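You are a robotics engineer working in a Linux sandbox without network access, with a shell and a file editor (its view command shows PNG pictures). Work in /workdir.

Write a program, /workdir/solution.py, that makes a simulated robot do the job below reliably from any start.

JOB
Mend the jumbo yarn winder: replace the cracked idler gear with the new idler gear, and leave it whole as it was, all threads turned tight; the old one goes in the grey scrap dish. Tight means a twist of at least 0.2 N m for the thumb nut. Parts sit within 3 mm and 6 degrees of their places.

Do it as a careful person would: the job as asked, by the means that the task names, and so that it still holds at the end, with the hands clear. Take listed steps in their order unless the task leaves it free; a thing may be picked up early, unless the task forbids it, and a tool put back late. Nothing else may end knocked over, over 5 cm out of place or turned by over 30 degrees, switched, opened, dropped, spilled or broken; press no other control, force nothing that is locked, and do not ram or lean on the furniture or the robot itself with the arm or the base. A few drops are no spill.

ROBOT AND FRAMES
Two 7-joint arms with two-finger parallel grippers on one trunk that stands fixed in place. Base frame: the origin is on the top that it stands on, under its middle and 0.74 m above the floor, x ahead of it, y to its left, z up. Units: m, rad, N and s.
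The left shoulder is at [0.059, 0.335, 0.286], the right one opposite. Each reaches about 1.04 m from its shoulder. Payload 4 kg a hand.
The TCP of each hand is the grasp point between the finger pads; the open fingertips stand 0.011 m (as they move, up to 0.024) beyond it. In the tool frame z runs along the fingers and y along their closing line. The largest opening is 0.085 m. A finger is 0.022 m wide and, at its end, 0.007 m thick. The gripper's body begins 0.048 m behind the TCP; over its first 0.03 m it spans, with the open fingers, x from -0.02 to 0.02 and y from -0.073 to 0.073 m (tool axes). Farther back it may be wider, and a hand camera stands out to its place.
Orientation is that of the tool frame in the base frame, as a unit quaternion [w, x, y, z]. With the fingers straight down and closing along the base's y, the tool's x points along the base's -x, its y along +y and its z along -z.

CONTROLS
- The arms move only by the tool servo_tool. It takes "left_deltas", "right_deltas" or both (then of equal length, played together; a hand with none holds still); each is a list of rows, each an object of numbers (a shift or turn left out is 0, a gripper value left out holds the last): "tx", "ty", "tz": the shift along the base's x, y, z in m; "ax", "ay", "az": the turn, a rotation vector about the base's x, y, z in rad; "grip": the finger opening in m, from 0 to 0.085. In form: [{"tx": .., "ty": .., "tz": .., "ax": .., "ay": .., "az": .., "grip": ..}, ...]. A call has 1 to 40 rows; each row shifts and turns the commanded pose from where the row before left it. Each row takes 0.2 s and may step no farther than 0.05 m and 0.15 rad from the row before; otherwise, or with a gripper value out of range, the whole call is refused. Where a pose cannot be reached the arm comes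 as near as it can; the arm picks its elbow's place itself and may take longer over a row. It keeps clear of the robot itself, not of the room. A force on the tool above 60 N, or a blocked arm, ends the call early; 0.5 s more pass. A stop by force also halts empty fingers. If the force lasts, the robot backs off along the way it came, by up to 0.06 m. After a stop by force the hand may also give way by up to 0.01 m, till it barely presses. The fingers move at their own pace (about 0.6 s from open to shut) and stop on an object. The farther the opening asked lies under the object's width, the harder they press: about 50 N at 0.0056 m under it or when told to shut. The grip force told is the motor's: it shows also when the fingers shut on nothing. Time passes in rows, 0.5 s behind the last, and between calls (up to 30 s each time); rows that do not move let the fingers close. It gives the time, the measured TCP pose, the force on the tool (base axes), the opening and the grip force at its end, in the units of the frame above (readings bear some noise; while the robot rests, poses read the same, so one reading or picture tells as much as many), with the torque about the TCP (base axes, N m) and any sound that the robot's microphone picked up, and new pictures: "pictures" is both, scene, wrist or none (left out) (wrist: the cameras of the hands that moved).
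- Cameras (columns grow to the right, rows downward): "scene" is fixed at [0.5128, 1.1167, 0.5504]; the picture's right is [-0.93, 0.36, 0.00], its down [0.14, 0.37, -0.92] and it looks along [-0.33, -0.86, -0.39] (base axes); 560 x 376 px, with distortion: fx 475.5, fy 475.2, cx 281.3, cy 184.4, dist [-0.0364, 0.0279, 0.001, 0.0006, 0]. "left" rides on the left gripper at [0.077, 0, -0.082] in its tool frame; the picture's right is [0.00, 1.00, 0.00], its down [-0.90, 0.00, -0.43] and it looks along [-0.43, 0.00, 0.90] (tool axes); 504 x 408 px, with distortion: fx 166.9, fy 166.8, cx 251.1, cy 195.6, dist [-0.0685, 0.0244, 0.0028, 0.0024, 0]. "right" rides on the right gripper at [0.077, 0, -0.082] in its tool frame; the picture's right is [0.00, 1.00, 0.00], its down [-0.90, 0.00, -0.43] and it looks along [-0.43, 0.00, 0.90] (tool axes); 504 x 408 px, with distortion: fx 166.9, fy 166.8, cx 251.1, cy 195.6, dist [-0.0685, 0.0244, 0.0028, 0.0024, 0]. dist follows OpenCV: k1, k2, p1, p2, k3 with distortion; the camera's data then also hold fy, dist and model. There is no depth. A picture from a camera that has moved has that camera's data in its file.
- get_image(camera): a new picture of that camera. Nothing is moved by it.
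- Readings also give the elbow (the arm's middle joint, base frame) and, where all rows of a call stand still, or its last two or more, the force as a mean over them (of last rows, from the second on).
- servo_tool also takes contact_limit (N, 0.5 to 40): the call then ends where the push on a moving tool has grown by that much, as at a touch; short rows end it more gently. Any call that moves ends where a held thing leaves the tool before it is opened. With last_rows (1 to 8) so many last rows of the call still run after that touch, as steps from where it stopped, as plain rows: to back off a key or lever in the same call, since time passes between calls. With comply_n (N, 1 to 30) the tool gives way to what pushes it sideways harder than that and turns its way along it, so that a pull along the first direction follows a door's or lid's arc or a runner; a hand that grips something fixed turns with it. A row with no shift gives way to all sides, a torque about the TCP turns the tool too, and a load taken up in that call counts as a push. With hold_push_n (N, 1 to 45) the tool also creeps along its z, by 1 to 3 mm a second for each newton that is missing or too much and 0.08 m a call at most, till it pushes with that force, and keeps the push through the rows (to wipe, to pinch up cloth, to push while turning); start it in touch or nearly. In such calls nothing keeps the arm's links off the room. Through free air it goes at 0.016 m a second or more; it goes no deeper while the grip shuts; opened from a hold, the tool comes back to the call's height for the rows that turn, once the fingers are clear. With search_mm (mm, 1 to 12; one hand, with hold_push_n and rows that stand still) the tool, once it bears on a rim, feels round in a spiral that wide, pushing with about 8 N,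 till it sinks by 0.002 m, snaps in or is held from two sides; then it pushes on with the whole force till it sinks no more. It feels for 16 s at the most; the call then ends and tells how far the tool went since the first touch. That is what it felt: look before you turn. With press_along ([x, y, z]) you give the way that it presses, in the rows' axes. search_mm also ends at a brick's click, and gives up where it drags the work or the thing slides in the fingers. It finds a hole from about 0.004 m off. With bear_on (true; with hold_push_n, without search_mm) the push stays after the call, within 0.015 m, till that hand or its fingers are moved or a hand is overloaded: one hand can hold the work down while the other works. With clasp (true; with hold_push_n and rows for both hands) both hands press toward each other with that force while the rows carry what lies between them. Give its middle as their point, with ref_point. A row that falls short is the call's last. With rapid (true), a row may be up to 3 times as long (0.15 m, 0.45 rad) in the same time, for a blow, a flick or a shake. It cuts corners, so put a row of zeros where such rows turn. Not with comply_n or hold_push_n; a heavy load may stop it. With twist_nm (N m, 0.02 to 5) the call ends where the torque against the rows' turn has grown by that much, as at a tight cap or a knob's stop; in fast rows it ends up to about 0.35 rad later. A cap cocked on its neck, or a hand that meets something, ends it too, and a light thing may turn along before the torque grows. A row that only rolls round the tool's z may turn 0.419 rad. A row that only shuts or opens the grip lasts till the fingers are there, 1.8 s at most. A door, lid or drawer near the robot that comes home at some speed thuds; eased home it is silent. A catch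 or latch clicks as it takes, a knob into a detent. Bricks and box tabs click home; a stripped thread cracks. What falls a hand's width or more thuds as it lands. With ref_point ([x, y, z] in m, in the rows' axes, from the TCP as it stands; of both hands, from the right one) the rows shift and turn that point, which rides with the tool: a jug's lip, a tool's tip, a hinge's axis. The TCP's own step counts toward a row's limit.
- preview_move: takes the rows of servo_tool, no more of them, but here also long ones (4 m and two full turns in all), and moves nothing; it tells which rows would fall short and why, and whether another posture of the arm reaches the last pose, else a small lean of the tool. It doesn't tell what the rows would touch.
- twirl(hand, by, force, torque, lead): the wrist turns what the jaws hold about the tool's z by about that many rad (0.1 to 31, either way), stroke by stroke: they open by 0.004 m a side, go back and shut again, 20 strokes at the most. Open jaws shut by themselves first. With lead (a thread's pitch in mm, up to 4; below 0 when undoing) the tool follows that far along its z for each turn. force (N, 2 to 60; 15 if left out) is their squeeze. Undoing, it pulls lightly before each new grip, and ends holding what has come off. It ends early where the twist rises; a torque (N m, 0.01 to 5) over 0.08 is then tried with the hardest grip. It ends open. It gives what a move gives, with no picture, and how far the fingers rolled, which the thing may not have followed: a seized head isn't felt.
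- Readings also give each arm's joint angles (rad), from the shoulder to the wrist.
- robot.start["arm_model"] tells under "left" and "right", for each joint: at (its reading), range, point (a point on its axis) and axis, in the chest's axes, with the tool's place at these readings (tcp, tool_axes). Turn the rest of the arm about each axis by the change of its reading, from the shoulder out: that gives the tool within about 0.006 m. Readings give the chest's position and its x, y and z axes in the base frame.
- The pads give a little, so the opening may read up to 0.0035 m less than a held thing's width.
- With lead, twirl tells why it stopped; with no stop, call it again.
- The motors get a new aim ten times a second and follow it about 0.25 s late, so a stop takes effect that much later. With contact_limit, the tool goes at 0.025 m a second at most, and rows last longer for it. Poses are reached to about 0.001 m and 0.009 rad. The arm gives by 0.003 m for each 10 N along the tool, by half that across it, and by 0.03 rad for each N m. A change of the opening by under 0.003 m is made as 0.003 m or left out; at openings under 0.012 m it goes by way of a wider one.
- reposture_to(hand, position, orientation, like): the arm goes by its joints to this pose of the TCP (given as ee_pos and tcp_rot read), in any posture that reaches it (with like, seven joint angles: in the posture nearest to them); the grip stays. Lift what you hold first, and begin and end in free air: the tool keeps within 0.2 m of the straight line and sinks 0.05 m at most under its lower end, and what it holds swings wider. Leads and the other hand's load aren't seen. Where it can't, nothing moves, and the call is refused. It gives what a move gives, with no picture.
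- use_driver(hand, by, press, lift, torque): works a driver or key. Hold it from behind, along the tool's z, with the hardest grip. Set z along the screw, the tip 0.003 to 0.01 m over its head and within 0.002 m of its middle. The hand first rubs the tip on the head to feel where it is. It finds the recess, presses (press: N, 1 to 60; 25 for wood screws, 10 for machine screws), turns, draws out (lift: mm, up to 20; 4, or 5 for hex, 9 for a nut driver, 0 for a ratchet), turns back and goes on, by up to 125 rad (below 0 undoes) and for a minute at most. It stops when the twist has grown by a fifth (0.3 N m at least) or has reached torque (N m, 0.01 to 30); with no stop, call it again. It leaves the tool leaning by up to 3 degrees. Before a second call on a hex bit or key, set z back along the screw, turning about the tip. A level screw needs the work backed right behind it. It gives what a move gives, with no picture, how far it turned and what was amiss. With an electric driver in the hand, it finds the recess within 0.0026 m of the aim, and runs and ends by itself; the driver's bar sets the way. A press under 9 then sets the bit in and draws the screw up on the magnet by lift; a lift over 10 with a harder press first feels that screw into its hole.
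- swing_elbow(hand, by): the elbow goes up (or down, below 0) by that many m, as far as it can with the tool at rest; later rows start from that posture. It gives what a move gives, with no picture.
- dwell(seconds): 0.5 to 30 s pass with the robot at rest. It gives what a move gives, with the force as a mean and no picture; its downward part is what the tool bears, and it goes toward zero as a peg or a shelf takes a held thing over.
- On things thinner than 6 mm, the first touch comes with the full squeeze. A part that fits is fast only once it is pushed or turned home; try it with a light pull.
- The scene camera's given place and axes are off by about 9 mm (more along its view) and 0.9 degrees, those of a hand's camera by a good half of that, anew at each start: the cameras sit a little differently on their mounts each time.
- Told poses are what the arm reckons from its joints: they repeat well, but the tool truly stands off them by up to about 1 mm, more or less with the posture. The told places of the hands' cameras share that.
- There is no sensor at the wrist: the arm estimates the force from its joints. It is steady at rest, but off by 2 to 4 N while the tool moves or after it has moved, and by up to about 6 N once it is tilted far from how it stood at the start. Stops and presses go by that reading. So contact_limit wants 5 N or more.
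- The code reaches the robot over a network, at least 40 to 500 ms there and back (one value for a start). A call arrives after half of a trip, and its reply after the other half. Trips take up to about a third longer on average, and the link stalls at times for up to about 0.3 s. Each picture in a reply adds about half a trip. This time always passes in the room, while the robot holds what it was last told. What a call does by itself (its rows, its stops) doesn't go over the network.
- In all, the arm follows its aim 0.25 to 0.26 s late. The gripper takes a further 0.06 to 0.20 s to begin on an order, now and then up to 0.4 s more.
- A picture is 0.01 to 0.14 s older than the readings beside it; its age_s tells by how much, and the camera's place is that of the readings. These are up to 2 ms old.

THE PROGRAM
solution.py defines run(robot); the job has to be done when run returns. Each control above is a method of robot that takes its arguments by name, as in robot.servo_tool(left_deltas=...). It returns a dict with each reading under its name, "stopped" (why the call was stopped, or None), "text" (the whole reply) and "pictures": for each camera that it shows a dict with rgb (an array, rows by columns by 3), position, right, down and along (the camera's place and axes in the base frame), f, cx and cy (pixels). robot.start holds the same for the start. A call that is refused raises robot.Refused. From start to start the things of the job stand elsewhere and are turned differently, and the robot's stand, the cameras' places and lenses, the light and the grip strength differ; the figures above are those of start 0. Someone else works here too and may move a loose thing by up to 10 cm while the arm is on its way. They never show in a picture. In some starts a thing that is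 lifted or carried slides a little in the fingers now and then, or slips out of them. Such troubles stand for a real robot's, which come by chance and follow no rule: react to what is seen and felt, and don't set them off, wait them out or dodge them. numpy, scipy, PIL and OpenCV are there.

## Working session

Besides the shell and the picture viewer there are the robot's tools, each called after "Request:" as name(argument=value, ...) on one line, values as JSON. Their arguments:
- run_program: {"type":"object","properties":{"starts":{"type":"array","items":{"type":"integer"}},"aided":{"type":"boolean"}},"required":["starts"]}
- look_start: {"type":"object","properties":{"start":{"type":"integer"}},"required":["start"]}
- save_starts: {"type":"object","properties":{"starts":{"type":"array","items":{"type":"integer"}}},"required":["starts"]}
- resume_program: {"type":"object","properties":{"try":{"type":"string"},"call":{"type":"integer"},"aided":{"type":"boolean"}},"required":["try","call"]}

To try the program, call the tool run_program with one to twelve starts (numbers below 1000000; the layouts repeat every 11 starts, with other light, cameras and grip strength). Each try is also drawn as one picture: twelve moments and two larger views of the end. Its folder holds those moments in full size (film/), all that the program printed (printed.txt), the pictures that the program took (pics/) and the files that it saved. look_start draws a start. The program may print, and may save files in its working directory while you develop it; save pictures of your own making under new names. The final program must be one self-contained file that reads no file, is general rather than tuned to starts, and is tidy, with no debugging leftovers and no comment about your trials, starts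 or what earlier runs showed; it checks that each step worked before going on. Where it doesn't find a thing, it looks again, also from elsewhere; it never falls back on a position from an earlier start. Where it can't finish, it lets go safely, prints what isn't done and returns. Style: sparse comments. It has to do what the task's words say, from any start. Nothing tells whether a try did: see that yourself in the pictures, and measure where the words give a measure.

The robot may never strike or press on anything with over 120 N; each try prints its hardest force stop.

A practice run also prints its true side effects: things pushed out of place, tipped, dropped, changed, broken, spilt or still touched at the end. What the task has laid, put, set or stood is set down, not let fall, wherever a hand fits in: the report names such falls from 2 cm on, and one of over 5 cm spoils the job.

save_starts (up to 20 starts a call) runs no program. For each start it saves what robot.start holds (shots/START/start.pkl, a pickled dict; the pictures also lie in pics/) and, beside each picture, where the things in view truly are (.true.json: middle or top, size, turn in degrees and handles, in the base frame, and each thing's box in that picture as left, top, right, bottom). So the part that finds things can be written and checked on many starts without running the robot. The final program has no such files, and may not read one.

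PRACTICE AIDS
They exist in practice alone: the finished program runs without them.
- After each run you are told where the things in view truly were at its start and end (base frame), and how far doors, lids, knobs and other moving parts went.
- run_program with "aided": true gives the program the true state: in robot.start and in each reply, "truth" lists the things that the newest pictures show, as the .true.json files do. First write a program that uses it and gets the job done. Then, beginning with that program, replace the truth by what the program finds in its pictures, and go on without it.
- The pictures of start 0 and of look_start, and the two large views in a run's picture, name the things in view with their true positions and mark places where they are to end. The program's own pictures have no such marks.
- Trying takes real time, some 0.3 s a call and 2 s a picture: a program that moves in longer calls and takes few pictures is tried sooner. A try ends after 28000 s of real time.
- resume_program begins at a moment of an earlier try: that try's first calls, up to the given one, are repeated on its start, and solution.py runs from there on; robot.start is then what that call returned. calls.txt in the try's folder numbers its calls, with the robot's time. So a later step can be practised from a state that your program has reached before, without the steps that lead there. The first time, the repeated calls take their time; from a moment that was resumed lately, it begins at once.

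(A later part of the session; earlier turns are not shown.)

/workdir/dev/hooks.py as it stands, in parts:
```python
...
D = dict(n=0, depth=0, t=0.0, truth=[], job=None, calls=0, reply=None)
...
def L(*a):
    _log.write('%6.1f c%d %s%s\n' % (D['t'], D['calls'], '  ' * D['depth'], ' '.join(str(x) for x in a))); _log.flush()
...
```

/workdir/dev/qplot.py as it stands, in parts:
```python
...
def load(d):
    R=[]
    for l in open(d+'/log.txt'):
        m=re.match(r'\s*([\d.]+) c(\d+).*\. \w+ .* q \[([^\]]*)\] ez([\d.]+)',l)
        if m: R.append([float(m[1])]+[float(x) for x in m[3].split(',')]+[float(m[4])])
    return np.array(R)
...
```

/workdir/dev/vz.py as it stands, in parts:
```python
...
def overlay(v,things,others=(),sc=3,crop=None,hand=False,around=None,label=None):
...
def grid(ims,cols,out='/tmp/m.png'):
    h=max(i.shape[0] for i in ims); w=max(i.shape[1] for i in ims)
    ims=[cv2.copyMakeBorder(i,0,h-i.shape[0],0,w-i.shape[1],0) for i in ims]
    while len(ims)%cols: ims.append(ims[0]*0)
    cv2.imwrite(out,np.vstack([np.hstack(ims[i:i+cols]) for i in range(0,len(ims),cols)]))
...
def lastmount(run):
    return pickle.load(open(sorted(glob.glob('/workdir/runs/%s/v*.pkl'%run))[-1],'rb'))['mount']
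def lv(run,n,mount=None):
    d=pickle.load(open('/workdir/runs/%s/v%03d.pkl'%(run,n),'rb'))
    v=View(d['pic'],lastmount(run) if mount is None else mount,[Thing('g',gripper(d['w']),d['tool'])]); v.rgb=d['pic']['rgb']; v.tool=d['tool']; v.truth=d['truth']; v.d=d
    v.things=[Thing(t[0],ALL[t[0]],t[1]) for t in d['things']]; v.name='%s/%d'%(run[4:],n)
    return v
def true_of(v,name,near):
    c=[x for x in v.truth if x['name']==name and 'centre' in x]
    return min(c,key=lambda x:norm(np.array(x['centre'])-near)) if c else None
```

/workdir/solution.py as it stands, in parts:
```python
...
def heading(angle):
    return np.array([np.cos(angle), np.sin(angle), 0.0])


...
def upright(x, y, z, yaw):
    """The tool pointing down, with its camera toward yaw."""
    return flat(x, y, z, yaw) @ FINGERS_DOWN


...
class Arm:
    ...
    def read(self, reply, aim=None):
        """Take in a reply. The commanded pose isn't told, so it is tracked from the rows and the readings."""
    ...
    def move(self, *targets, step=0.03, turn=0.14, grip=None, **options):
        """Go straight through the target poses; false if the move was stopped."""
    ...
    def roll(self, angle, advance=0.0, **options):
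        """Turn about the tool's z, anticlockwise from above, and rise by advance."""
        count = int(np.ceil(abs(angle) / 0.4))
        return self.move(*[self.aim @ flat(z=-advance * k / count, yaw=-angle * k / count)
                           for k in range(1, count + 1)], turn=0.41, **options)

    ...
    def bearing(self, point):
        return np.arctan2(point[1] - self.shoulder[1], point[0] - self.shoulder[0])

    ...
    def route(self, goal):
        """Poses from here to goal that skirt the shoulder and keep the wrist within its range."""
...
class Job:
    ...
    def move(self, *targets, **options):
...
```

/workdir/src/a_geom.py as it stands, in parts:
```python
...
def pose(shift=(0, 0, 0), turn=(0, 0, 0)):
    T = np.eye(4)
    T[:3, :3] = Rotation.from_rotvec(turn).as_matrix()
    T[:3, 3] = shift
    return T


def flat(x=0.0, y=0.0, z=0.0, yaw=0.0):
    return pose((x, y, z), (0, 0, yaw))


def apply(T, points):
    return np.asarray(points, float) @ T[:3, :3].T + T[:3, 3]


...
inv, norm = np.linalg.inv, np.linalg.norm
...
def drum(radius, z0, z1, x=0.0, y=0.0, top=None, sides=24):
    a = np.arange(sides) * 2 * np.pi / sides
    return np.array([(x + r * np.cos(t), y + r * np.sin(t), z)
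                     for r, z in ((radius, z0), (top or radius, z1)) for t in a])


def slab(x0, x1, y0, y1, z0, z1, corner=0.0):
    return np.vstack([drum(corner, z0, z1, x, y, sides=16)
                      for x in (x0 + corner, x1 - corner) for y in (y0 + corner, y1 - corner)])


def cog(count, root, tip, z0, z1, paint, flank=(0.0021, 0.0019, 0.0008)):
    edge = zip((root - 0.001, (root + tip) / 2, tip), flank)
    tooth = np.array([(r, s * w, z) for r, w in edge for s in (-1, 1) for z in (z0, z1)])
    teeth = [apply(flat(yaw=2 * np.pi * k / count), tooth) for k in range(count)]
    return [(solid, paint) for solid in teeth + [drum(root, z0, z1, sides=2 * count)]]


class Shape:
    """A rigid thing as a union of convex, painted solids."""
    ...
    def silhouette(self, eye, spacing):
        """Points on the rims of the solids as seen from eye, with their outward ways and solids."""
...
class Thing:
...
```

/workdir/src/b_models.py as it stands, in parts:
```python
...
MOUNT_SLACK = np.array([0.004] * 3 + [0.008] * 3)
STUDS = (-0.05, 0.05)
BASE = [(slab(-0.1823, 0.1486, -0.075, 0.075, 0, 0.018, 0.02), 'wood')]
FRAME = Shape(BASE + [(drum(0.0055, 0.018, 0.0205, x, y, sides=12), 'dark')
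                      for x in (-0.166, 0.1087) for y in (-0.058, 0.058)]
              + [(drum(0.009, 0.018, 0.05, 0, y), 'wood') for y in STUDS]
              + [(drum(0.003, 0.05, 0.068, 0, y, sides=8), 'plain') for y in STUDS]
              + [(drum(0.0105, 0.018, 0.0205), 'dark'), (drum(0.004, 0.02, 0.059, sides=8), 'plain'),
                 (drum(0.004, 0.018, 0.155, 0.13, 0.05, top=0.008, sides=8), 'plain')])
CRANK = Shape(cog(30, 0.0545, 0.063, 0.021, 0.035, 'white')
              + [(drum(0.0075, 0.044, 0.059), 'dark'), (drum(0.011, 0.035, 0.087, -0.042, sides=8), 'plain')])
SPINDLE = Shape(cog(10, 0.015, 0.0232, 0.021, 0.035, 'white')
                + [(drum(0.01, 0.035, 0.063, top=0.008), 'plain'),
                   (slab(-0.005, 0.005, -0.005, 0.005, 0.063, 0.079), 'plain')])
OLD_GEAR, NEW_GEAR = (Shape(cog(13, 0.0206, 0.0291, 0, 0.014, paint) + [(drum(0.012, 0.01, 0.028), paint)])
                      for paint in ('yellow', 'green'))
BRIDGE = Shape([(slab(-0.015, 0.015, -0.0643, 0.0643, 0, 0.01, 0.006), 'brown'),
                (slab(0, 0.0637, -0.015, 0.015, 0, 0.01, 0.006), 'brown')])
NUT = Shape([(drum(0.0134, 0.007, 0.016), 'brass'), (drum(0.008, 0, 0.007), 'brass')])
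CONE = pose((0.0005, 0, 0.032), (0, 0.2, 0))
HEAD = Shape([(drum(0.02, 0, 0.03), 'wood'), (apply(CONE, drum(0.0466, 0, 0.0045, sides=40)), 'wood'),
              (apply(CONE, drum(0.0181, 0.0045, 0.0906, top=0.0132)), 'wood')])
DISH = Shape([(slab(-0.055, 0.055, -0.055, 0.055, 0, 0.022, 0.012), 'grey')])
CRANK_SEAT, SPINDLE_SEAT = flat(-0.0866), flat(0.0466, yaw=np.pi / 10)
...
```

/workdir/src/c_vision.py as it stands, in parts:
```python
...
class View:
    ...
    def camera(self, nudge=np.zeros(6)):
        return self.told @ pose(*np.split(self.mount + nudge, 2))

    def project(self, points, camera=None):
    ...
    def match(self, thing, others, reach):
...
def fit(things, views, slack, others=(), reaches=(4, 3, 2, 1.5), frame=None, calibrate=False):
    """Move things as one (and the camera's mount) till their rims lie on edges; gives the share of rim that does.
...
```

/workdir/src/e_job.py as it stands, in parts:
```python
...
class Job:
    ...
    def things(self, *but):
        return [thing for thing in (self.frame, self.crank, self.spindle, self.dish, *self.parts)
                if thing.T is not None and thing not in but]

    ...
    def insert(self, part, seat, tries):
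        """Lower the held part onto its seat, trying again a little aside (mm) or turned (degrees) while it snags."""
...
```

View /tmp/m.png

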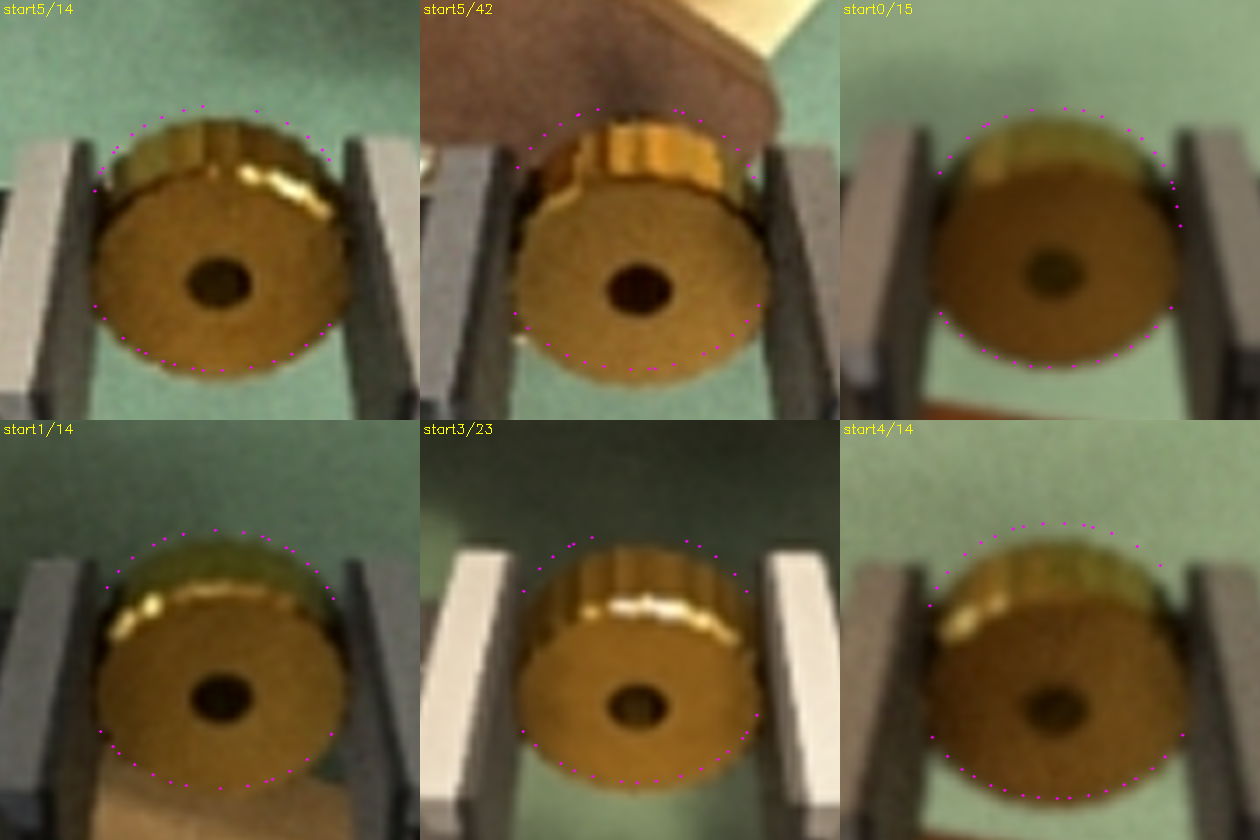

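```bash
cd /workdir && cat > dev/refit.py <<'EOF'
import sys; sys.path.insert(0,'/workdir/dev')
from vz import *
RUNS=sorted(r for r in os.listdir('/workdir/runs') if r[:3]>='021' and os.path.exists('/workdir/runs/%s/v010.pkl'%r))
NM={'winding head':'winding head','thumb nut':'thumb nut','gear bridge':'gear bridge','cracked gear':'cracked idler gear','new gear':'idler gear','scrap dish':'grey scrap dish'}
def samples(name,maxd=.25,runs=RUNS):
    out=[]
    for run in runs:
        m=lastmount(run)
        for f in sorted(glob.glob('/workdir/runs/%s/v*.pkl'%run)):
            d=pickle.load(open(f,'rb'))
            if not d['truth']: continue
            ts=[k for k,t in enumerate(d['things']) if t[0]==name and norm(t[1][:3,3]-d['pic']['position'])<maxd]
            if not ts: continue
            v=lv(run,int(f[-7:-4]),m)
            for k in ts:
                t=v.things[k]; mid=(t.shape.corners.max(0)+t.shape.corners.min(0))/2
                x=true_of(v,NM[name],apply(t.T,mid))
                if x is None or norm(apply(t.T,mid)-x['centre'])>.03 or x['tilt']>1: continue
                T=flat(*x['centre'],np.radians(x['yaw']))@pose(-mid)
                out.append((v,T,[o for o in v.things if o is not t],d['held']==name and norm(t.T[:3,3]-v.tool[:3,3])<.1))
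    return out
def refit(build,p0,S,its=3):
    p=np.array(list(p0.values()),float); names=list(p0)
    for it in range(its):
        sh=build(**dict(zip(names,p))); alt=[build(**dict(zip(names,p+2e-4*np.eye(len(p))[k]))) for k in range(len(p))]
        J,r,w=[],[],[]
        for v,T,others,held in S:
            m=v.match(Thing('x',sh,T),others,2.5)
            if m is None: continue
            pts,edge,n,worth=m; uv=v.project(apply(T,pts)); eye=apply(inv(T),v.camera()[:3,3])
            def rim(s): return v.project(apply(T,s.silhouette(eye,.0002)[0]))
            base=rim(sh); cols=[]
            def off(R):
                d=uv[:,None]-R[None]; k=(norm(d,axis=-1)+2*np.abs(d[...,0]*n[:,None,1]-d[...,1]*n[:,None,0])).argmin(1); return ((R[k]-uv)*n).sum(1)
            b=off(base)
            J.append(np.stack([(off(rim(a))-b)/2e-4 for a in alt],1)); r.append(((edge-uv)*n).sum(1)); w.append(worth)
        J,r,w=np.vstack(J),np.concatenate(r),np.concatenate(w); x=np.zeros(len(p))
        for _ in range(5):
            W=w/(1+((r-J@x)/1.5)**2)**2; x=np.linalg.solve(J.T*W@J+np.eye(len(p))*2e6,J.T@(W*r))
        p+=x; print(len(S),len(r),'mad %.2f'%np.median(np.abs(r)),dict(zip(names,(p*1e3).round(2).tolist())))
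    return build(**dict(zip(names,p)))
def bias(sh,S,slack=(0.003,0.003,1e-4,0,0,0)):
    E={True:[],False:[]}
    for v,T,others,held in S:
        t=Thing('x',sh,T); s=fit([t],[v],slack,others,(3,2,1.5,1.5))
        if s>.4: E[held].append(np.r_[(t.T[:3,3]-T[:3,3])@v.tool[:3,:3]*1e3,s])
    for k,e in E.items():
        if e: print('held' if k else 'free',len(e),'mean',np.mean(e,0).round(2),'sd',np.std(e,0).round(2))
EOF
time python3 - <<'EOF'
import sys; sys.path.insert(0,'/workdir/dev')
from refit import *
S=samples('thumb nut',.2); print(len(S))
bias(NUT,S)
def b(r,z0,z1,c): return Shape([(np.vstack([drum(r,z0+c,z1-c),drum(r-c,z0,z1)]),'brass'),(drum(.008,0,z0),'brass')])
sh=refit(b,dict(r=.0134,z0=.008,z1=.016,c=.0005),S); bias(sh,S)
def b(r,z0,z1): return Shape([(drum(r,z0,z1),'brass'),(drum(.008,0,z0),'brass')])
sh=refit(b,dict(r=.0134,z0=.008,z1=.016),S); bias(sh,S)
EOF
```

```text
179
held 48 mean [-0.67  0.06  0.    0.86] sd [0.67 0.52 0.   0.11]
free 117 mean [0.03 0.13 0.   0.74] sd [0.68 0.78 0.   0.12]
179 4904 mad 0.76 {'r': 12.92, 'z0': 8.38, 'z1': 16.89, 'c': -0.05}
179 4913 mad 0.65 {'r': 12.71, 'z0': 8.29, 'z1': 16.99, 'c': -0.28}
179 4920 mad 0.65 {'r': 12.61, 'z0': 8.14, 'z1': 17.17, 'c': -0.21}
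held 48 mean [-0.06  0.08 -0.    0.86] sd [0.65 0.59 0.   0.1 ]
free 117 mean [0.06 0.11 0.   0.78] sd [0.6  0.69 0.   0.1 ]
179 5036 mad 0.74 {'r': 12.94, 'z0': 8.28, 'z1': 16.95}
179 4931 mad 0.63 {'r': 12.82, 'z0': 8.14, 'z1': 17.17}
179 4938 mad 0.63 {'r': 12.77, 'z0': 8.09, 'z1': 17.25}
held 48 mean [ 0.    0.1  -0.    0.86] sd [0.63 0.58 0.   0.09]
free 117 mean [0.07 0.12 0.   0.78] sd [0.58 0.68 0.   0.1 ]
real	0m24.072s
user	0m20.478s
sys	0m2.144s
```

```bash
cd /workdir && time python3 - <<'EOF'
import sys; sys.path.insert(0,'/workdir/dev')
from refit import *
S=samples('gear bridge',.2); print('bridge',len(S))
bias(BRIDGE,S)
def b(w,l,x1,z0,z1): return Shape([(slab(-w,w,-l,l,z0,z1,.006),'brown'),(slab(0,x1,-w,w,z0,z1,.006),'brown')])
sh=refit(b,dict(w=.015,l=.0643,x1=.0637,z0=0,z1=.01),S); bias(sh,S)
S=samples('new gear',.2); print('gear',len(S)); bias(NEW_GEAR,S)
S=samples('cracked gear',.2); print('old gear',len(S)); bias(OLD_GEAR,S)
S=samples('winding head',.2); print('head',len(S)); bias(HEAD,S)
S=samples('scrap dish',.42); print('dish',len(S)); bias(DISH,S)
S.sort(key=lambda s:norm(s[1][:3,3]-s[0].camera()[:3,3]))
ims=[overlay(v,[Thing('d',DISH,T)],sc=2,around=100,label=v.name) for v,T,o,h in S[:36:4]]
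grid(ims,3); print(true_of(S[0][0],'grey scrap dish',S[0][1][:3,3]))
EOF
```

```text
bridge 131
held 19 mean [-0.88  0.52 -0.01  0.84] sd [0.64 0.54 0.01 0.11]
free 106 mean [-0.46  0.02  0.    0.86] sd [0.68 0.73 0.01 0.09]
131 13905 mad 0.74 {'w': 14.69, 'l': 63.78, 'x1': 63.09, 'z0': 1.14, 'z1': 11.54}
131 13728 mad 0.57 {'w': 14.67, 'l': 63.72, 'x1': 63.06, 'z0': 1.55, 'z1': 11.69}
131 13687 mad 0.56 {'w': 14.69, 'l': 63.73, 'x1': 63.06, 'z0': 1.81, 'z1': 11.67}
held 19 mean [0.02 0.35 0.   0.86] sd [0.59 0.51 0.01 0.11]
free 106 mean [-0.06  0.09  0.    0.88] sd [0.5  0.65 0.   0.08]
gear 56
held 12 mean [-0.68  0.12  0.11  0.76] sd [0.69 0.39 0.25 0.07]
free 42 mean [ 0.04 -0.09 -0.    0.76] sd [0.69 0.69 0.03 0.11]
old gear 62
held 15 mean [-0.51 -1.03  0.    0.65] sd [0.83 0.86 0.01 0.09]
free 21 mean [-0.34 -0.8   0.    0.65] sd [0.96 1.21 0.01 0.13]
head 35
held 26 mean [-0.14  0.19 -0.    0.78] sd [0.4  0.65 0.   0.13]
free 8 mean [-0.37  0.17 -0.    0.83] sd [0.89 0.91 0.01 0.18]
dish 117
free 42 mean [-0.17  0.81  0.04  0.78] sd [0.97 1.1  0.18 0.1 ]
{'name': 'grey scrap dish', 'centre': [0.47, -0.19, 0.011], 'size': [0.11, 0.11, 0.022], 'yaw': 90.0, 'tilt': 0, 'foot_top_z': [0.0, 0.022]}
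real	1m1.349s
user	0m53.906s
sys	0m3.032s
```

View /tmp/m.png

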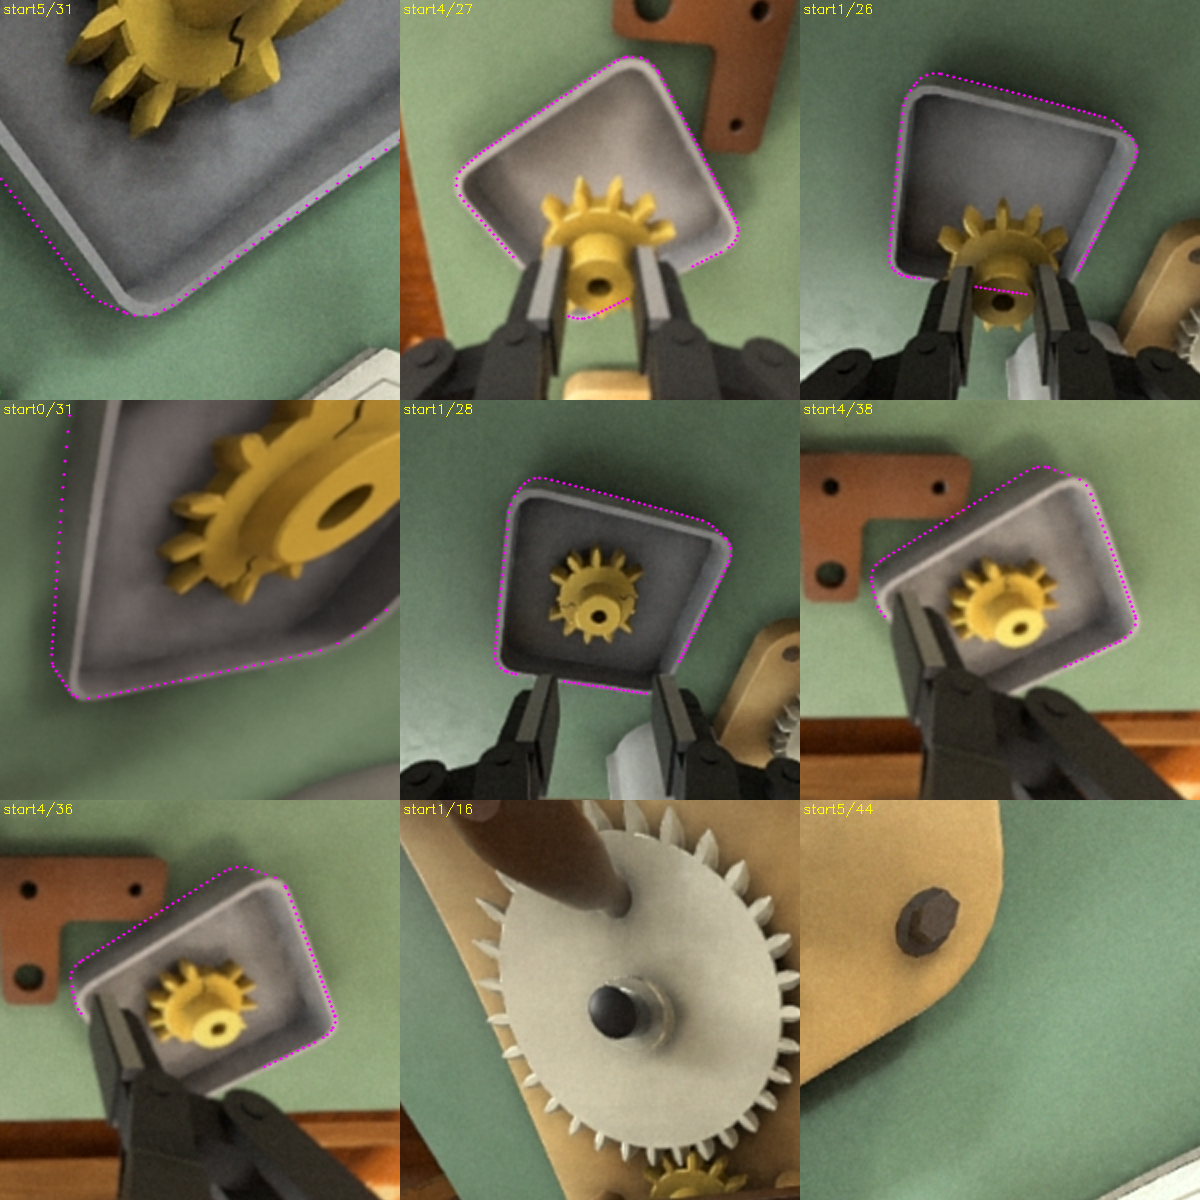

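```bash
cd /workdir && cat >> dev/refit.py <<'EOF'
def wtrue(run):
    s=int(run.split('start')[1])%11
    return flat(.2597,-.4292,0,-np.pi/4) if s==1 else flat(.47,.1866,0,np.pi/2) if s in(3,5,7,10) else flat(.22,.5366,0,np.pi/2)
def mount_from(S):
    m=S[0][0].mount
    for reach in (3,2,2):
        A=np.diag(MOUNT_SLACK**-2.); F=[]
        for v,T,others,sh in S:
            k=v.match(Thing('x',sh,T),others,reach)
            if k is None: continue
            pts,edge,n,worth=k; W=apply(T,pts); f=lambda x:((v.project(W,v.camera(x))-edge)*n).sum(1); r=f(np.zeros(6))
            F.append((r,np.stack([(f(1e-5*e)-r)/1e-5 for e in np.eye(6)],1),worth/np.sqrt(len(r))))
        r,J,w=(np.concatenate(x) for x in zip(*F)); x=np.zeros(6)
        for _ in range(5):
            W=w/(1+((r+J@x)/1.5)**2)**2; x=-np.linalg.solve(J.T*W@J*5+A,5*J.T@(W*r)+A@m)
        m+=x
    return m
EOF
time python3 - <<'EOF'
import sys; sys.path.insert(0,'/workdir/dev')
from refit import *
N=Shape([(drum(.0129,.008,.016),'brass'),(drum(.008,0,.008),'brass')])
B=Shape([(slab(-.0148,.0148,-.0639,.0639,0,.01,.006),'brown'),(slab(0,.0632,-.0148,.0148,0,.01,.006),'brown')])
M={}
for run in RUNS:
    S=[]
    for name,sh in (('thumb nut',N),('gear bridge',B),('new gear',NEW_GEAR),('scrap dish',DISH),('winding head',HEAD)):
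        S+=[(v,T,o,sh) for v,T,o,h in samples(name,.33,[run])]
    m=S[0][0].mount.copy(); old=m.copy()
    for s in S: s[0].mount=m
    M[run]=mount_from(S); print(run,len(S),(old*1e3).round(1),(M[run]*1e3).round(1),((M[run]-old)*1e3).round(1))
pickle.dump(M,open('/workdir/dev/mounts.pkl','wb'))
EOF
```

```text
021_start5 197 [-1.9  0.8  2.5 -6.9 -4.4 -1.9] [-1.9 -0.1  3.7 -8.1 -5.2  4.8] [ 0.  -0.9  1.3 -1.2 -0.9  6.7]
022_start0 219 [-1.2  6.7 -2.   2.1  3.3  2.2] [-1.7  6.1 -1.2  1.   7.2 -3.7] [-0.5 -0.5  0.9 -1.1  3.8 -5.8]
022_start1 197 [-0.1  5.  -1.9 -3.5  6.8  3.4] [ 0.1  4.5 -1.2 -3.7  4.1  7.1] [ 0.2 -0.6  0.7 -0.2 -2.7  3.7]
022_start3 217 [ 1.9 -5.9 -5.8  6.2 -8.5 -3.2] [ 1.  -6.5 -4.6  3.1 -6.9 -7. ] [-0.9 -0.7  1.2 -3.1  1.5 -3.8]
022_start4 129 [0.6 3.1 5.5 3.5 9.8 4.6] [ 0.5  1.8  6.1 -0.4 10.2  8.5] [-0.1 -1.3  0.6 -3.9  0.4  3.8]
real	1m5.758s
user	0m58.927s
sys	0m3.167s
```

```bash
cd /workdir && cat >> dev/refit.py <<'EOF'
if os.path.exists('/workdir/dev/mounts.pkl'):
    MOUNTS=pickle.load(open('/workdir/dev/mounts.pkl','rb')); _lm=lastmount
    def lastmount(run): return MOUNTS[run].copy() if run in MOUNTS else _lm(run)
def wsamples(name,seat,maxd=.3,step=2):
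    out=[]
    for run in MOUNTS:
        W=wtrue(run); m=lastmount(run)
        for f in sorted(glob.glob('/workdir/runs/%s/v*.pkl'%run))[::step]:
            v=lv(run,int(f[-7:-4]),m)
            if len(v.things)<3 or norm(v.camera()[:3,3]-W[:3,3])>maxd: continue
            if run=='022_start3' and v.d['t']>450 and name!='frame': continue
            out.append((v,W@seat,[o for o in v.things if o.name!=name],False))
    return out
EOF
time python3 - <<'EOF'
import sys; sys.path.insert(0,'/workdir/dev')
from refit import *
S=wsamples('frame',flat()); print(len(S))
def b(x0,x1,w,z0,z1,c,bx0,bx1,by,br,bz,pr,pz,wr,wz):
    return Shape([(slab(x0,x1,-w,w,z0,z1,c),'wood')]+[(drum(br,z1,bz,x,y,sides=12),'dark') for x in (bx0,bx1) for y in (-by,by)]+[(drum(pr,z1,pz,0,y),'wood') for y in STUDS]
      +[(drum(0.003, 0.05, 0.068, 0, y, sides=8), 'plain') for y in STUDS]+[(drum(wr,z1,wz),'dark'),(drum(0.004, 0.02, 0.059, sides=8), 'plain'),(drum(0.004, 0.018, 0.155, 0.13, 0.05, top=0.008, sides=8), 'plain')])
sh=refit(b,dict(x0=-.1823,x1=.1486,w=.075,z0=0,z1=.018,c=.02,bx0=-.166,bx1=.1087,by=.058,br=.0055,bz=.0205,pr=.009,pz=.05,wr=.0105,wz=.0205),S[::2],3)
bias(FRAME,S,(.002,.002,.002,0,0,0)); bias(sh,S,(.002,.002,.002,0,0,0))
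S=wsamples('crank',CRANK_SEAT)
def b(root,tip,z0,z1,cr,c0,c1): return Shape(cog(30,root,tip,z0,z1,'white')+[(drum(cr,c0,c1),'dark'),(drum(0.011, 0.035, 0.087, -0.042, sides=8), 'plain')])
sh=refit(b,dict(root=.0545,tip=.063,z0=.021,z1=.035,cr=.0075,c0=.044,c1=.059),S[::4],2)
bias(CRANK,S,(.002,.002,.002,0,0,0)); bias(sh,S,(.002,.002,.002,0,0,0))
EOF
```

```text
92
46 5741 mad 0.53 {'x0': -181.68, 'x1': 148.08, 'w': 74.75, 'z0': 1.39, 'z1': 17.61, 'c': 19.93, 'bx0': -165.21, 'bx1': 108.27, 'by': 58.02, 'br': 5.34, 'bz': 20.38, 'pr': 9.22, 'pz': 50.18, 'wr': 10.36, 'wz': 20.5}
46 5723 mad 0.33 {'x0': -181.58, 'x1': 148.05, 'w': 74.74, 'z0': 1.46, 'z1': 17.62, 'c': 19.82, 'bx0': -165.0, 'bx1': 108.17, 'by': 58.04, 'br': 5.39, 'bz': 20.06, 'pr': 9.25, 'pz': 50.22, 'wr': 10.3, 'wz': 20.5}
46 5731 mad 0.34 {'x0': -181.57, 'x1': 148.05, 'w': 74.73, 'z0': 1.47, 'z1': 17.62, 'c': 19.82, 'bx0': -165.02, 'bx1': 108.15, 'by': 58.08, 'br': 5.37, 'bz': 20.23, 'pr': 9.3, 'pz': 50.19, 'wr': 10.22, 'wz': 20.5}
free 89 mean [-0.3  -0.1   0.73  0.95] sd [0.72 0.69 0.56 0.06]
free 89 mean [-0.19 -0.12 -0.13  0.95] sd [0.52 0.7  0.41 0.05]
21 1823 mad 0.50 {'root': 54.6, 'tip': 62.91, 'z0': 21.84, 'z1': 34.12, 'cr': 7.39, 'c0': 44.4, 'c1': 58.53}
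21 1807 mad 0.41 {'root': 54.58, 'tip': 62.92, 'z0': 22.14, 'z1': 34.07, 'cr': 7.46, 'c0': 44.69, 'c1': 58.31}
free 62 mean [ 0.07 -0.08  0.62  0.79] sd [0.4  0.5  0.48 0.11]
free 62 mean [ 0.02 -0.1  -0.04  0.83] sd [0.39 0.52 0.36 0.09]
real	1m41.476s
user	1m28.185s
sys	0m7.493s
```

```bash
cd /workdir && time python3 - <<'EOF'
import sys; sys.path.insert(0,'/workdir/dev')
from refit import *
RR=list(MOUNTS)
S=samples('gear bridge',.22,RR)
def b(w,l,x1,z0,z1,c): return Shape([(slab(-w,w,-l,l,z0,z1,c),'brown'),(slab(0,x1,-w,w,z0,z1,c),'brown')])
sh=refit(b,dict(w=.0147,l=.0638,x1=.0631,z0=0.0005,z1=.01,c=.006),S[::2],2); bias(sh,S)
S=samples('thumb nut',.2,RR)
def b(r,z0,z1): return Shape([(drum(r,z0,z1),'brass'),(drum(.008,0,z0),'brass')])
sh=refit(b,dict(r=.0129,z0=.008,z1=.016),S,2); bias(sh,S)
S=samples('new gear',.2,RR)
def b(root,tip,z0,z1,hr,hz): return Shape(cog(13,root,tip,z0,z1,'green')+[(drum(hr,.01,hz),'green')])
sh=refit(b,dict(root=.0206,tip=.0291,z0=.001,z1=.013,hr=.012,hz=.028),S,2); bias(sh,S)
S=samples('winding head',.3,RR)
def b(r0,z0,dr,dz,cz,c0,c1,ch,cx):
    C=pose((cx,0,cz),(0,.2,0))
    return Shape([(drum(r0,z0,0.03),'wood'),(apply(C,drum(dr,0,dz,sides=40)),'wood'),(apply(C,drum(c0,dz,ch,top=c1)),'wood')])
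sh=refit(b,dict(r0=.02,z0=0,dr=.0466,dz=.0045,cz=.032,c0=.0181,c1=.0132,ch=.0906,cx=.0005),S,2); bias(sh,S)
S=wsamples('spindle',SPINDLE_SEAT,.25,1)
def b(root,tip,z0,z1): return Shape(cog(10,root,tip,z0,z1,'white')+SPINDLE.solids[-2:])
sh=refit(b,dict(root=.015,tip=.0232,z0=.022,z1=.034),S,2); bias(sh,S)
EOF
```

```text
72 7011 mad 0.44 {'w': 14.73, 'l': 63.77, 'x1': 63.18, 'z0': 0.4, 'z1': 10.32, 'c': 6.1}
72 7031 mad 0.42 {'w': 14.73, 'l': 63.77, 'x1': 63.19, 'z0': 0.39, 'z1': 10.32, 'c': 6.08}
held 19 mean [-0.04  0.19 -0.    0.94] sd [0.47 0.34 0.02 0.03]
free 117 mean [-0.08 -0.04  0.    0.89] sd [0.43 0.55 0.   0.07]
179 4940 mad 0.61 {'r': 12.85, 'z0': 7.17, 'z1': 15.94}
179 5052 mad 0.57 {'r': 12.82, 'z0': 6.85, 'z1': 15.97}
held 48 mean [-0.   -0.15 -0.    0.87] sd [0.55 0.6  0.   0.08]
free 118 mean [ 0.04 -0.05  0.    0.79] sd [0.59 0.58 0.   0.1 ]
56 2523 mad 0.55 {'root': 20.98, 'tip': 29.12, 'z0': 1.63, 'z1': 11.93, 'hr': 11.19, 'hz': 28.54}
56 2519 mad 0.50 {'root': 21.1, 'tip': 29.16, 'z0': 1.71, 'z1': 11.79, 'hr': 10.83, 'hz': 28.96}
held 12 mean [ 0.15  0.02 -0.01  0.92] sd [0.47 0.3  0.08 0.06]
free 42 mean [-0.03 -0.19  0.    0.81] sd [0.61 0.6  0.01 0.13]
145 6405 mad 0.52 {'r0': 21.57, 'z0': 0.4, 'dr': 46.72, 'dz': 3.63, 'cz': 32.34, 'c0': 18.32, 'c1': 13.14, 'ch': 89.52, 'cx': 0.66}
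145 6492 mad 0.46 {'r0': 21.79, 'z0': 0.61, 'dr': 46.76, 'dz': 3.48, 'cz': 32.4, 'c0': 18.27, 'c1': 13.18, 'ch': 89.3, 'cx': 0.68}
held 26 mean [-0.04 -0.14  0.    0.8 ] sd [0.41 0.49 0.   0.12]
free 90 mean [0.06 0.04 0.   0.93] sd [0.62 0.77 0.01 0.1 ]
121 2053 mad 0.58 {'root': 14.99, 'tip': 23.18, 'z0': 21.97, 'z1': 33.94}
121 2048 mad 0.59 {'root': 15.03, 'tip': 23.14, 'z0': 21.95, 'z1': 34.0}
free 86 mean [0.02 0.04 0.   0.7 ] sd [0.55 0.61 0.01 0.13]
real	1m32.606s
user	1m21.916s
sys	0m4.056s
```

```bash
cd /workdir && cp -r src dev/src_022 && python3 - <<'EOF'
import re
p='src/b_models.py'; s=open(p).read()
s=s.replace("slab(-0.1823, 0.1486, -0.075, 0.075, 0, 0.018, 0.02)","slab(-0.1816, 0.148, -0.0747, 0.0747, 0.0015, 0.0176, 0.02)")
s=s.replace("drum(0.0055, 0.018, 0.0205, x, y, sides=12)","drum(0.0054, 0.0176, 0.0202, x, y, sides=12)").replace("(-0.166, 0.1087)","(-0.165, 0.1082)")
s=s.replace("drum(0.009, 0.018, 0.05, 0, y)","drum(0.0093, 0.0176, 0.05, 0, y)").replace("drum(0.0105, 0.018, 0.0205)","drum(0.0103, 0.0176, 0.0205)")
s=s.replace("cog(30, 0.0545, 0.063, 0.021, 0.035, 'white')","cog(30, 0.0546, 0.063, 0.022, 0.034, 'white')").replace("drum(0.0075, 0.044, 0.059)","drum(0.0075, 0.0446, 0.0584)")
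s=s.replace("cog(10, 0.015, 0.0232, 0.021, 0.035, 'white')","cog(10, 0.015, 0.0232, 0.022, 0.034, 'white')")
s=s.replace("cog(13, 0.0206, 0.0291, 0, 0.014, paint) + [(drum(0.012, 0.01, 0.028), paint)]","cog(13, 0.021, 0.0291, 0.0014, 0.012, paint) + [(drum(0.0114, 0.01, 0.0285), paint)]")
s=s.replace("slab(-0.015, 0.015, -0.0643, 0.0643, 0, 0.01, 0.006)","slab(-0.0147, 0.0147, -0.0638, 0.0638, 0.0003, 0.0102, 0.006)").replace("slab(0, 0.0637, -0.015, 0.015, 0, 0.01, 0.006)","slab(0, 0.0632, -0.0147, 0.0147, 0.0003, 0.0102, 0.006)")
s=s.replace("drum(0.0134, 0.007, 0.016)","drum(0.0129, 0.007, 0.016)")
s=s.replace("pose((0.0005, 0, 0.032), (0, 0.2, 0))","pose((0.0007, 0, 0.0324), (0, 0.2, 0))").replace("drum(0.02, 0, 0.03)","drum(0.0217, 0.0005, 0.03)").replace("drum(0.0466, 0, 0.0045, sides=40)","drum(0.0468, 0, 0.0035, sides=40)").replace("drum(0.0181, 0.0045, 0.0906, top=0.0132)","drum(0.0183, 0.0035, 0.0893, top=0.0132)")
open(p,'w').write(s)
EOF
cat > dev/build.sh <<'EOF'
#!/bin/bash
cd /workdir; cat src/[a-z]_*.py > solution.py
[ "$1" = clean ] || cat dev/hooks.py >> solution.py
[ -f "$1" ] && cat "$1" >> solution.py
python3 -m py_compile solution.py; rm -rf __pycache__
EOF
cat > dev/exp1.py <<'EOF'

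def exp(self):
    a=self.arm=self.arms[0]; r=self.robot
    def rep(T,like):
        try:
            q=np.roll(Rotation.from_matrix(T[:3,:3]).as_quat(),1)
            a.read(r.reposture_to(hand='left',position=T[:3,3].tolist(),orientation=q.tolist(),like=like))
        except r.Refused as e: L('# refused',e)
    def Q(): return D['reply']['left_joint angles']
    c=np.array([.22,.5366,0]); b=a.bearing(c)
    def tour():
        for z in (.31,.16):
            for tw in (2.35,.8,-.8,-2.35):
                a.move(*a.route(upright(*(c-.04*heading(b+tw))[:2],z,b+tw)))
        for k in range(2):
            a.roll(4.7); a.roll(-4.7)
        a.move(*a.route(upright(.24,.12,.2,-.8))); a.move(*a.route(upright(.24,.12,.08,-.8)))
        a.move(*a.route(upright(.24,.12,.2,-.8)))
        a.move(*a.route(upright(*c[:2],.2,b)))
    rep(upright(*(c+.05*heading(b))[:2],.31,b),[-b-.8,.8,-.9,2.0,.8,1.3,0])
    tour()
    a.read(r.swing_elbow(hand='left',by=.3))
    q=Q(); rep(a.T,[q[0]-np.sign(q[0])*np.pi,-q[1],q[2]-np.sign(q[2])*np.pi,*q[3:]])
    a.read(r.swing_elbow(hand='left',by=-.1))
    a.read(r.swing_elbow(hand='left',by=-.1))
    q=Q(); rep(a.T,[q[0]-np.sign(q[0])*np.pi,-q[1],q[2]-np.sign(q[2])*np.pi,*q[3:]])
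Job.run=exp
EOF
dev/build.sh dev/exp1.py
```

```text
(no output)
```

Request:
run_program(starts=[4], aided=true)

```text
start 4: the program ran to its end; ended at 97 s after 23 calls; force stops 1, the hardest at 65 N; side effects: none; picture: runs/023_start4/film.png
truly, at the start (base frame, m): crank wheel middle [0.22, 0.45, 0.054], turned 90.0 degrees; spindle gear middle [0.22, 0.583, 0.05], turned 108.0 degrees; idler gear middle [0.352, 0.373, 0.014], turned 50.0 degrees; gear bridge middle [0.22, 0.561, 0.055], turned 90.0 degrees; winding head middle [0.22, 0.584, 0.125], turned 108.0 degrees; axle cap middle [0.22, 0.45, 0.051], turned 90.0 degrees; thumb nut middle [0.27, 0.537, 0.068], turned 90.0 degrees; thumb nut middle [0.17, 0.537, 0.068], turned 90.0 degrees; cracked idler gear middle [0.218, 0.537, 0.035], turned 90.0 degrees; grey scrap dish top [0.274, 0.214, 0.003], turned -145.0 degrees; folded orange t-shirt middle [0.204, -0.143, 0.052], turned 90.0 degrees; grey scrap dish middle [0.274, 0.214, 0.011], turned -145.0 degrees
truly, at the end (base frame, m): crank wheel middle [0.22, 0.45, 0.054], turned 81.0 degrees; spindle gear middle [0.22, 0.583, 0.05], turned 79.0 degrees; idler gear middle [0.352, 0.373, 0.014], turned 50.0 degrees; gear bridge middle [0.22, 0.561, 0.055], turned 90.0 degrees; winding head middle [0.22, 0.583, 0.125], turned 79.0 degrees; axle cap middle [0.22, 0.45, 0.051], turned 90.0 degrees; thumb nut middle [0.27, 0.537, 0.068], turned 90.0 degrees; thumb nut middle [0.17, 0.537, 0.068], turned 90.0 degrees; cracked idler gear middle [0.218, 0.536, 0.035], turned 112.0 degrees; grey scrap dish top [0.274, 0.214, 0.003], turned -145.0 degrees; grey scrap dish middle [0.274, 0.214, 0.011], turned -145.0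 degrees; winder leaflet middle [-0.151, 0.438, 0.133], turned 99.0 degrees; folded orange t-shirt middle [0.204, -0.143, 0.052], turned 90.0 degrees
t 96.6 looks 0
```

```bash
cd /workdir && sed -E 's/ w[0-9.]+ g[0-9-]+ F \[[^]]*\] Tz [-0-9.]+//; s/\{.*\}//' runs/023_start4/log.txt | cut -c1-220
```

```text
   8.7 c1 . repos 0  (251.4 575.5 309.7 y51.3 t0.2) q [-1.99, 0.12, -1.18, 1.8, 0.12, 1.3, -0.12] ez0.70 
  13.5 c2 . servo 21  (259.5 541.1 309.7 y-174.6 t0.4) q [-1.74, -0.01, -0.91, 1.86, 0.0, 1.29, -2.4] ez0.71 
  16.9 c3 . servo 14  (223.7 497.2 309.9 y96.8 t0.1) q [-1.56, -0.2, -0.6, 1.98, -0.12, 1.32, -0.69] ez0.70 
  20.4 c4 . servo 15  (180.1 533.3 309.6 y5.3 t0.1) q [-1.34, -0.16, -0.24, 1.99, -0.04, 1.31, 1.02] ez0.70 
  23.8 c5 . servo 14  (215.7 576.1 309.7 y-83.4 t0.2) q [-1.14, -0.02, -0.12, 1.88, -0.01, 1.29, 2.48] ez0.71 
  32.4 c6 . servo 40  (258.5 541.1 165.6 y179.3 t0.2) q [-0.91, 0.17, -0.1, 2.2, 0.02, 0.77, -2.34] ez0.70 
  33.2 c7 . servo 1  (259.3 540.6 161.3 y-174.0 t0.0) q [-0.88, 0.18, -0.08, 2.21, 0.02, 0.76, -2.45] ez0.70 
  36.5 c8 . servo 14  (223.7 495.9 161.4 y96.8 t0.2) q [-1.01, 0.06, -0.22, 2.35, 0.02, 0.73, -0.92] ez0.71 
  40.1 c9 . servo 15  (180.6 532.9 159.9 y5.5 t0.4) q [-1.21, 0.07, -0.18, 2.35, 0.02, 0.72, 0.93] ez0.71 
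  42.9 c10 . servo 14  (182.0 559.7 162.3 y-49.1 t2.5) q [-1.46, 0.11, -0.36, 2.3, 0.01, 0.7, 1.95] ez0.70 stops so far: 1, the hardest at 65 N | stopped in row 11 (left hand): the force on the tool passed its limit at 6
  47.3 c11 . servo 12  (182.7 560.5 162.1 y-139.6 t2.6) q [0.09, 0.69, 1.84, 2.35, -0.79, 1.14, -1.64] ez0.61 stops so far: 1, the hardest at 65 N
  50.2 c12 . servo 12  (181.5 624.7 172.5 y68.4 t10.8) q [-0.87, 0.1, 0.38, 2.28, -0.14, 0.58, 0.16] ez0.70 stops so far: 2, the hardest at 65 N | stopped in row 8 (left hand): the arm was blocked (hand on something outs
  54.3 c13 . servo 12  (184.3 624.2 168.8 y-21.5 t11.4) q [-0.39, 1.4, 2.35, 2.31, -1.08, 2.03, -3.06] ez0.35 stops so far: 2, the hardest at 65 N
  57.3 c14 . servo 12  (223.2 650.8 185.4 y-174.4 t16.2) q [-0.11, 0.26, 1.3, 2.25, -0.65, 0.68, -1.36] ez0.69 stops so far: 3, the hardest at 65 N | stopped in row 9 (left hand): the arm was blocked (hand on something o
  65.5 c15 . servo 38  (241.0 119.2 198.2 y-46.4 t0.4) q [1.05, 0.08, 0.22, 2.18, -0.03, 0.89, -0.01] ez0.70 stops so far: 3, the hardest at 65 N
  67.3 c16 . servo 5  (239.4 119.8 79.6 y-45.9 t0.1) q [1.05, 0.37, 0.24, 2.37, -0.22, 0.42, 0.18] ez0.68 stops so far: 3, the hardest at 65 N
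  69.0 c17 . servo 6  (240.4 119.8 200.7 y-46.0 t0.3) q [1.14, 0.06, 0.31, 2.18, -0.03, 0.9, -0.02] ez0.71 stops so far: 3, the hardest at 65 N
  74.0 c18 . servo 22  (219.7 536.4 200.1 y51.1 t0.3) q [0.14, 0.02, 1.11, 2.24, -0.03, 0.89, 0.09] ez0.71 stops so far: 3, the hardest at 65 N
  74.9 c19 . swing 0  (220.1 536.2 200.0 y51.1 t0.2) q [0.14, 0.02, 1.11, 2.24, -0.03, 0.89, 0.09] ez0.71 left hand out of reach, approached as far as the arm can: row 1 | stops so far: 3, the hardest at 65 N
  83.8 c20 . repos 0  (220.1 536.1 200.2 y51.1 t0.1) q [-2.97, -0.15, -1.86, 2.18, -0.18, 0.92, 0.32] ez0.70 stops so far: 3, the hardest at 65 N
  86.3 c21 . swing 0  (220.1 536.6 200.1 y51.1 t0.1) q [-2.91, -0.71, -1.27, 2.18, -0.71, 1.29, 1.07] ez0.60 stops so far: 3, the hardest at 65 N
  87.7 c22 . swing 0  (219.9 536.7 200.1 y50.9 t0.1) q [-3.04, -0.98, -1.08, 2.19, -0.83, 1.57, 1.35] ez0.52 stops so far: 3, the hardest at 65 N
  96.6 c23 . repos 0  (220.1 536.9 199.6 y50.7 t0.0) q [0.14, 1.01, 2.14, 2.24, -0.8, 1.6, 1.38] ez0.50 stops so far: 3, the hardest at 65 N
  96.6 c23 end NoneType: None
```

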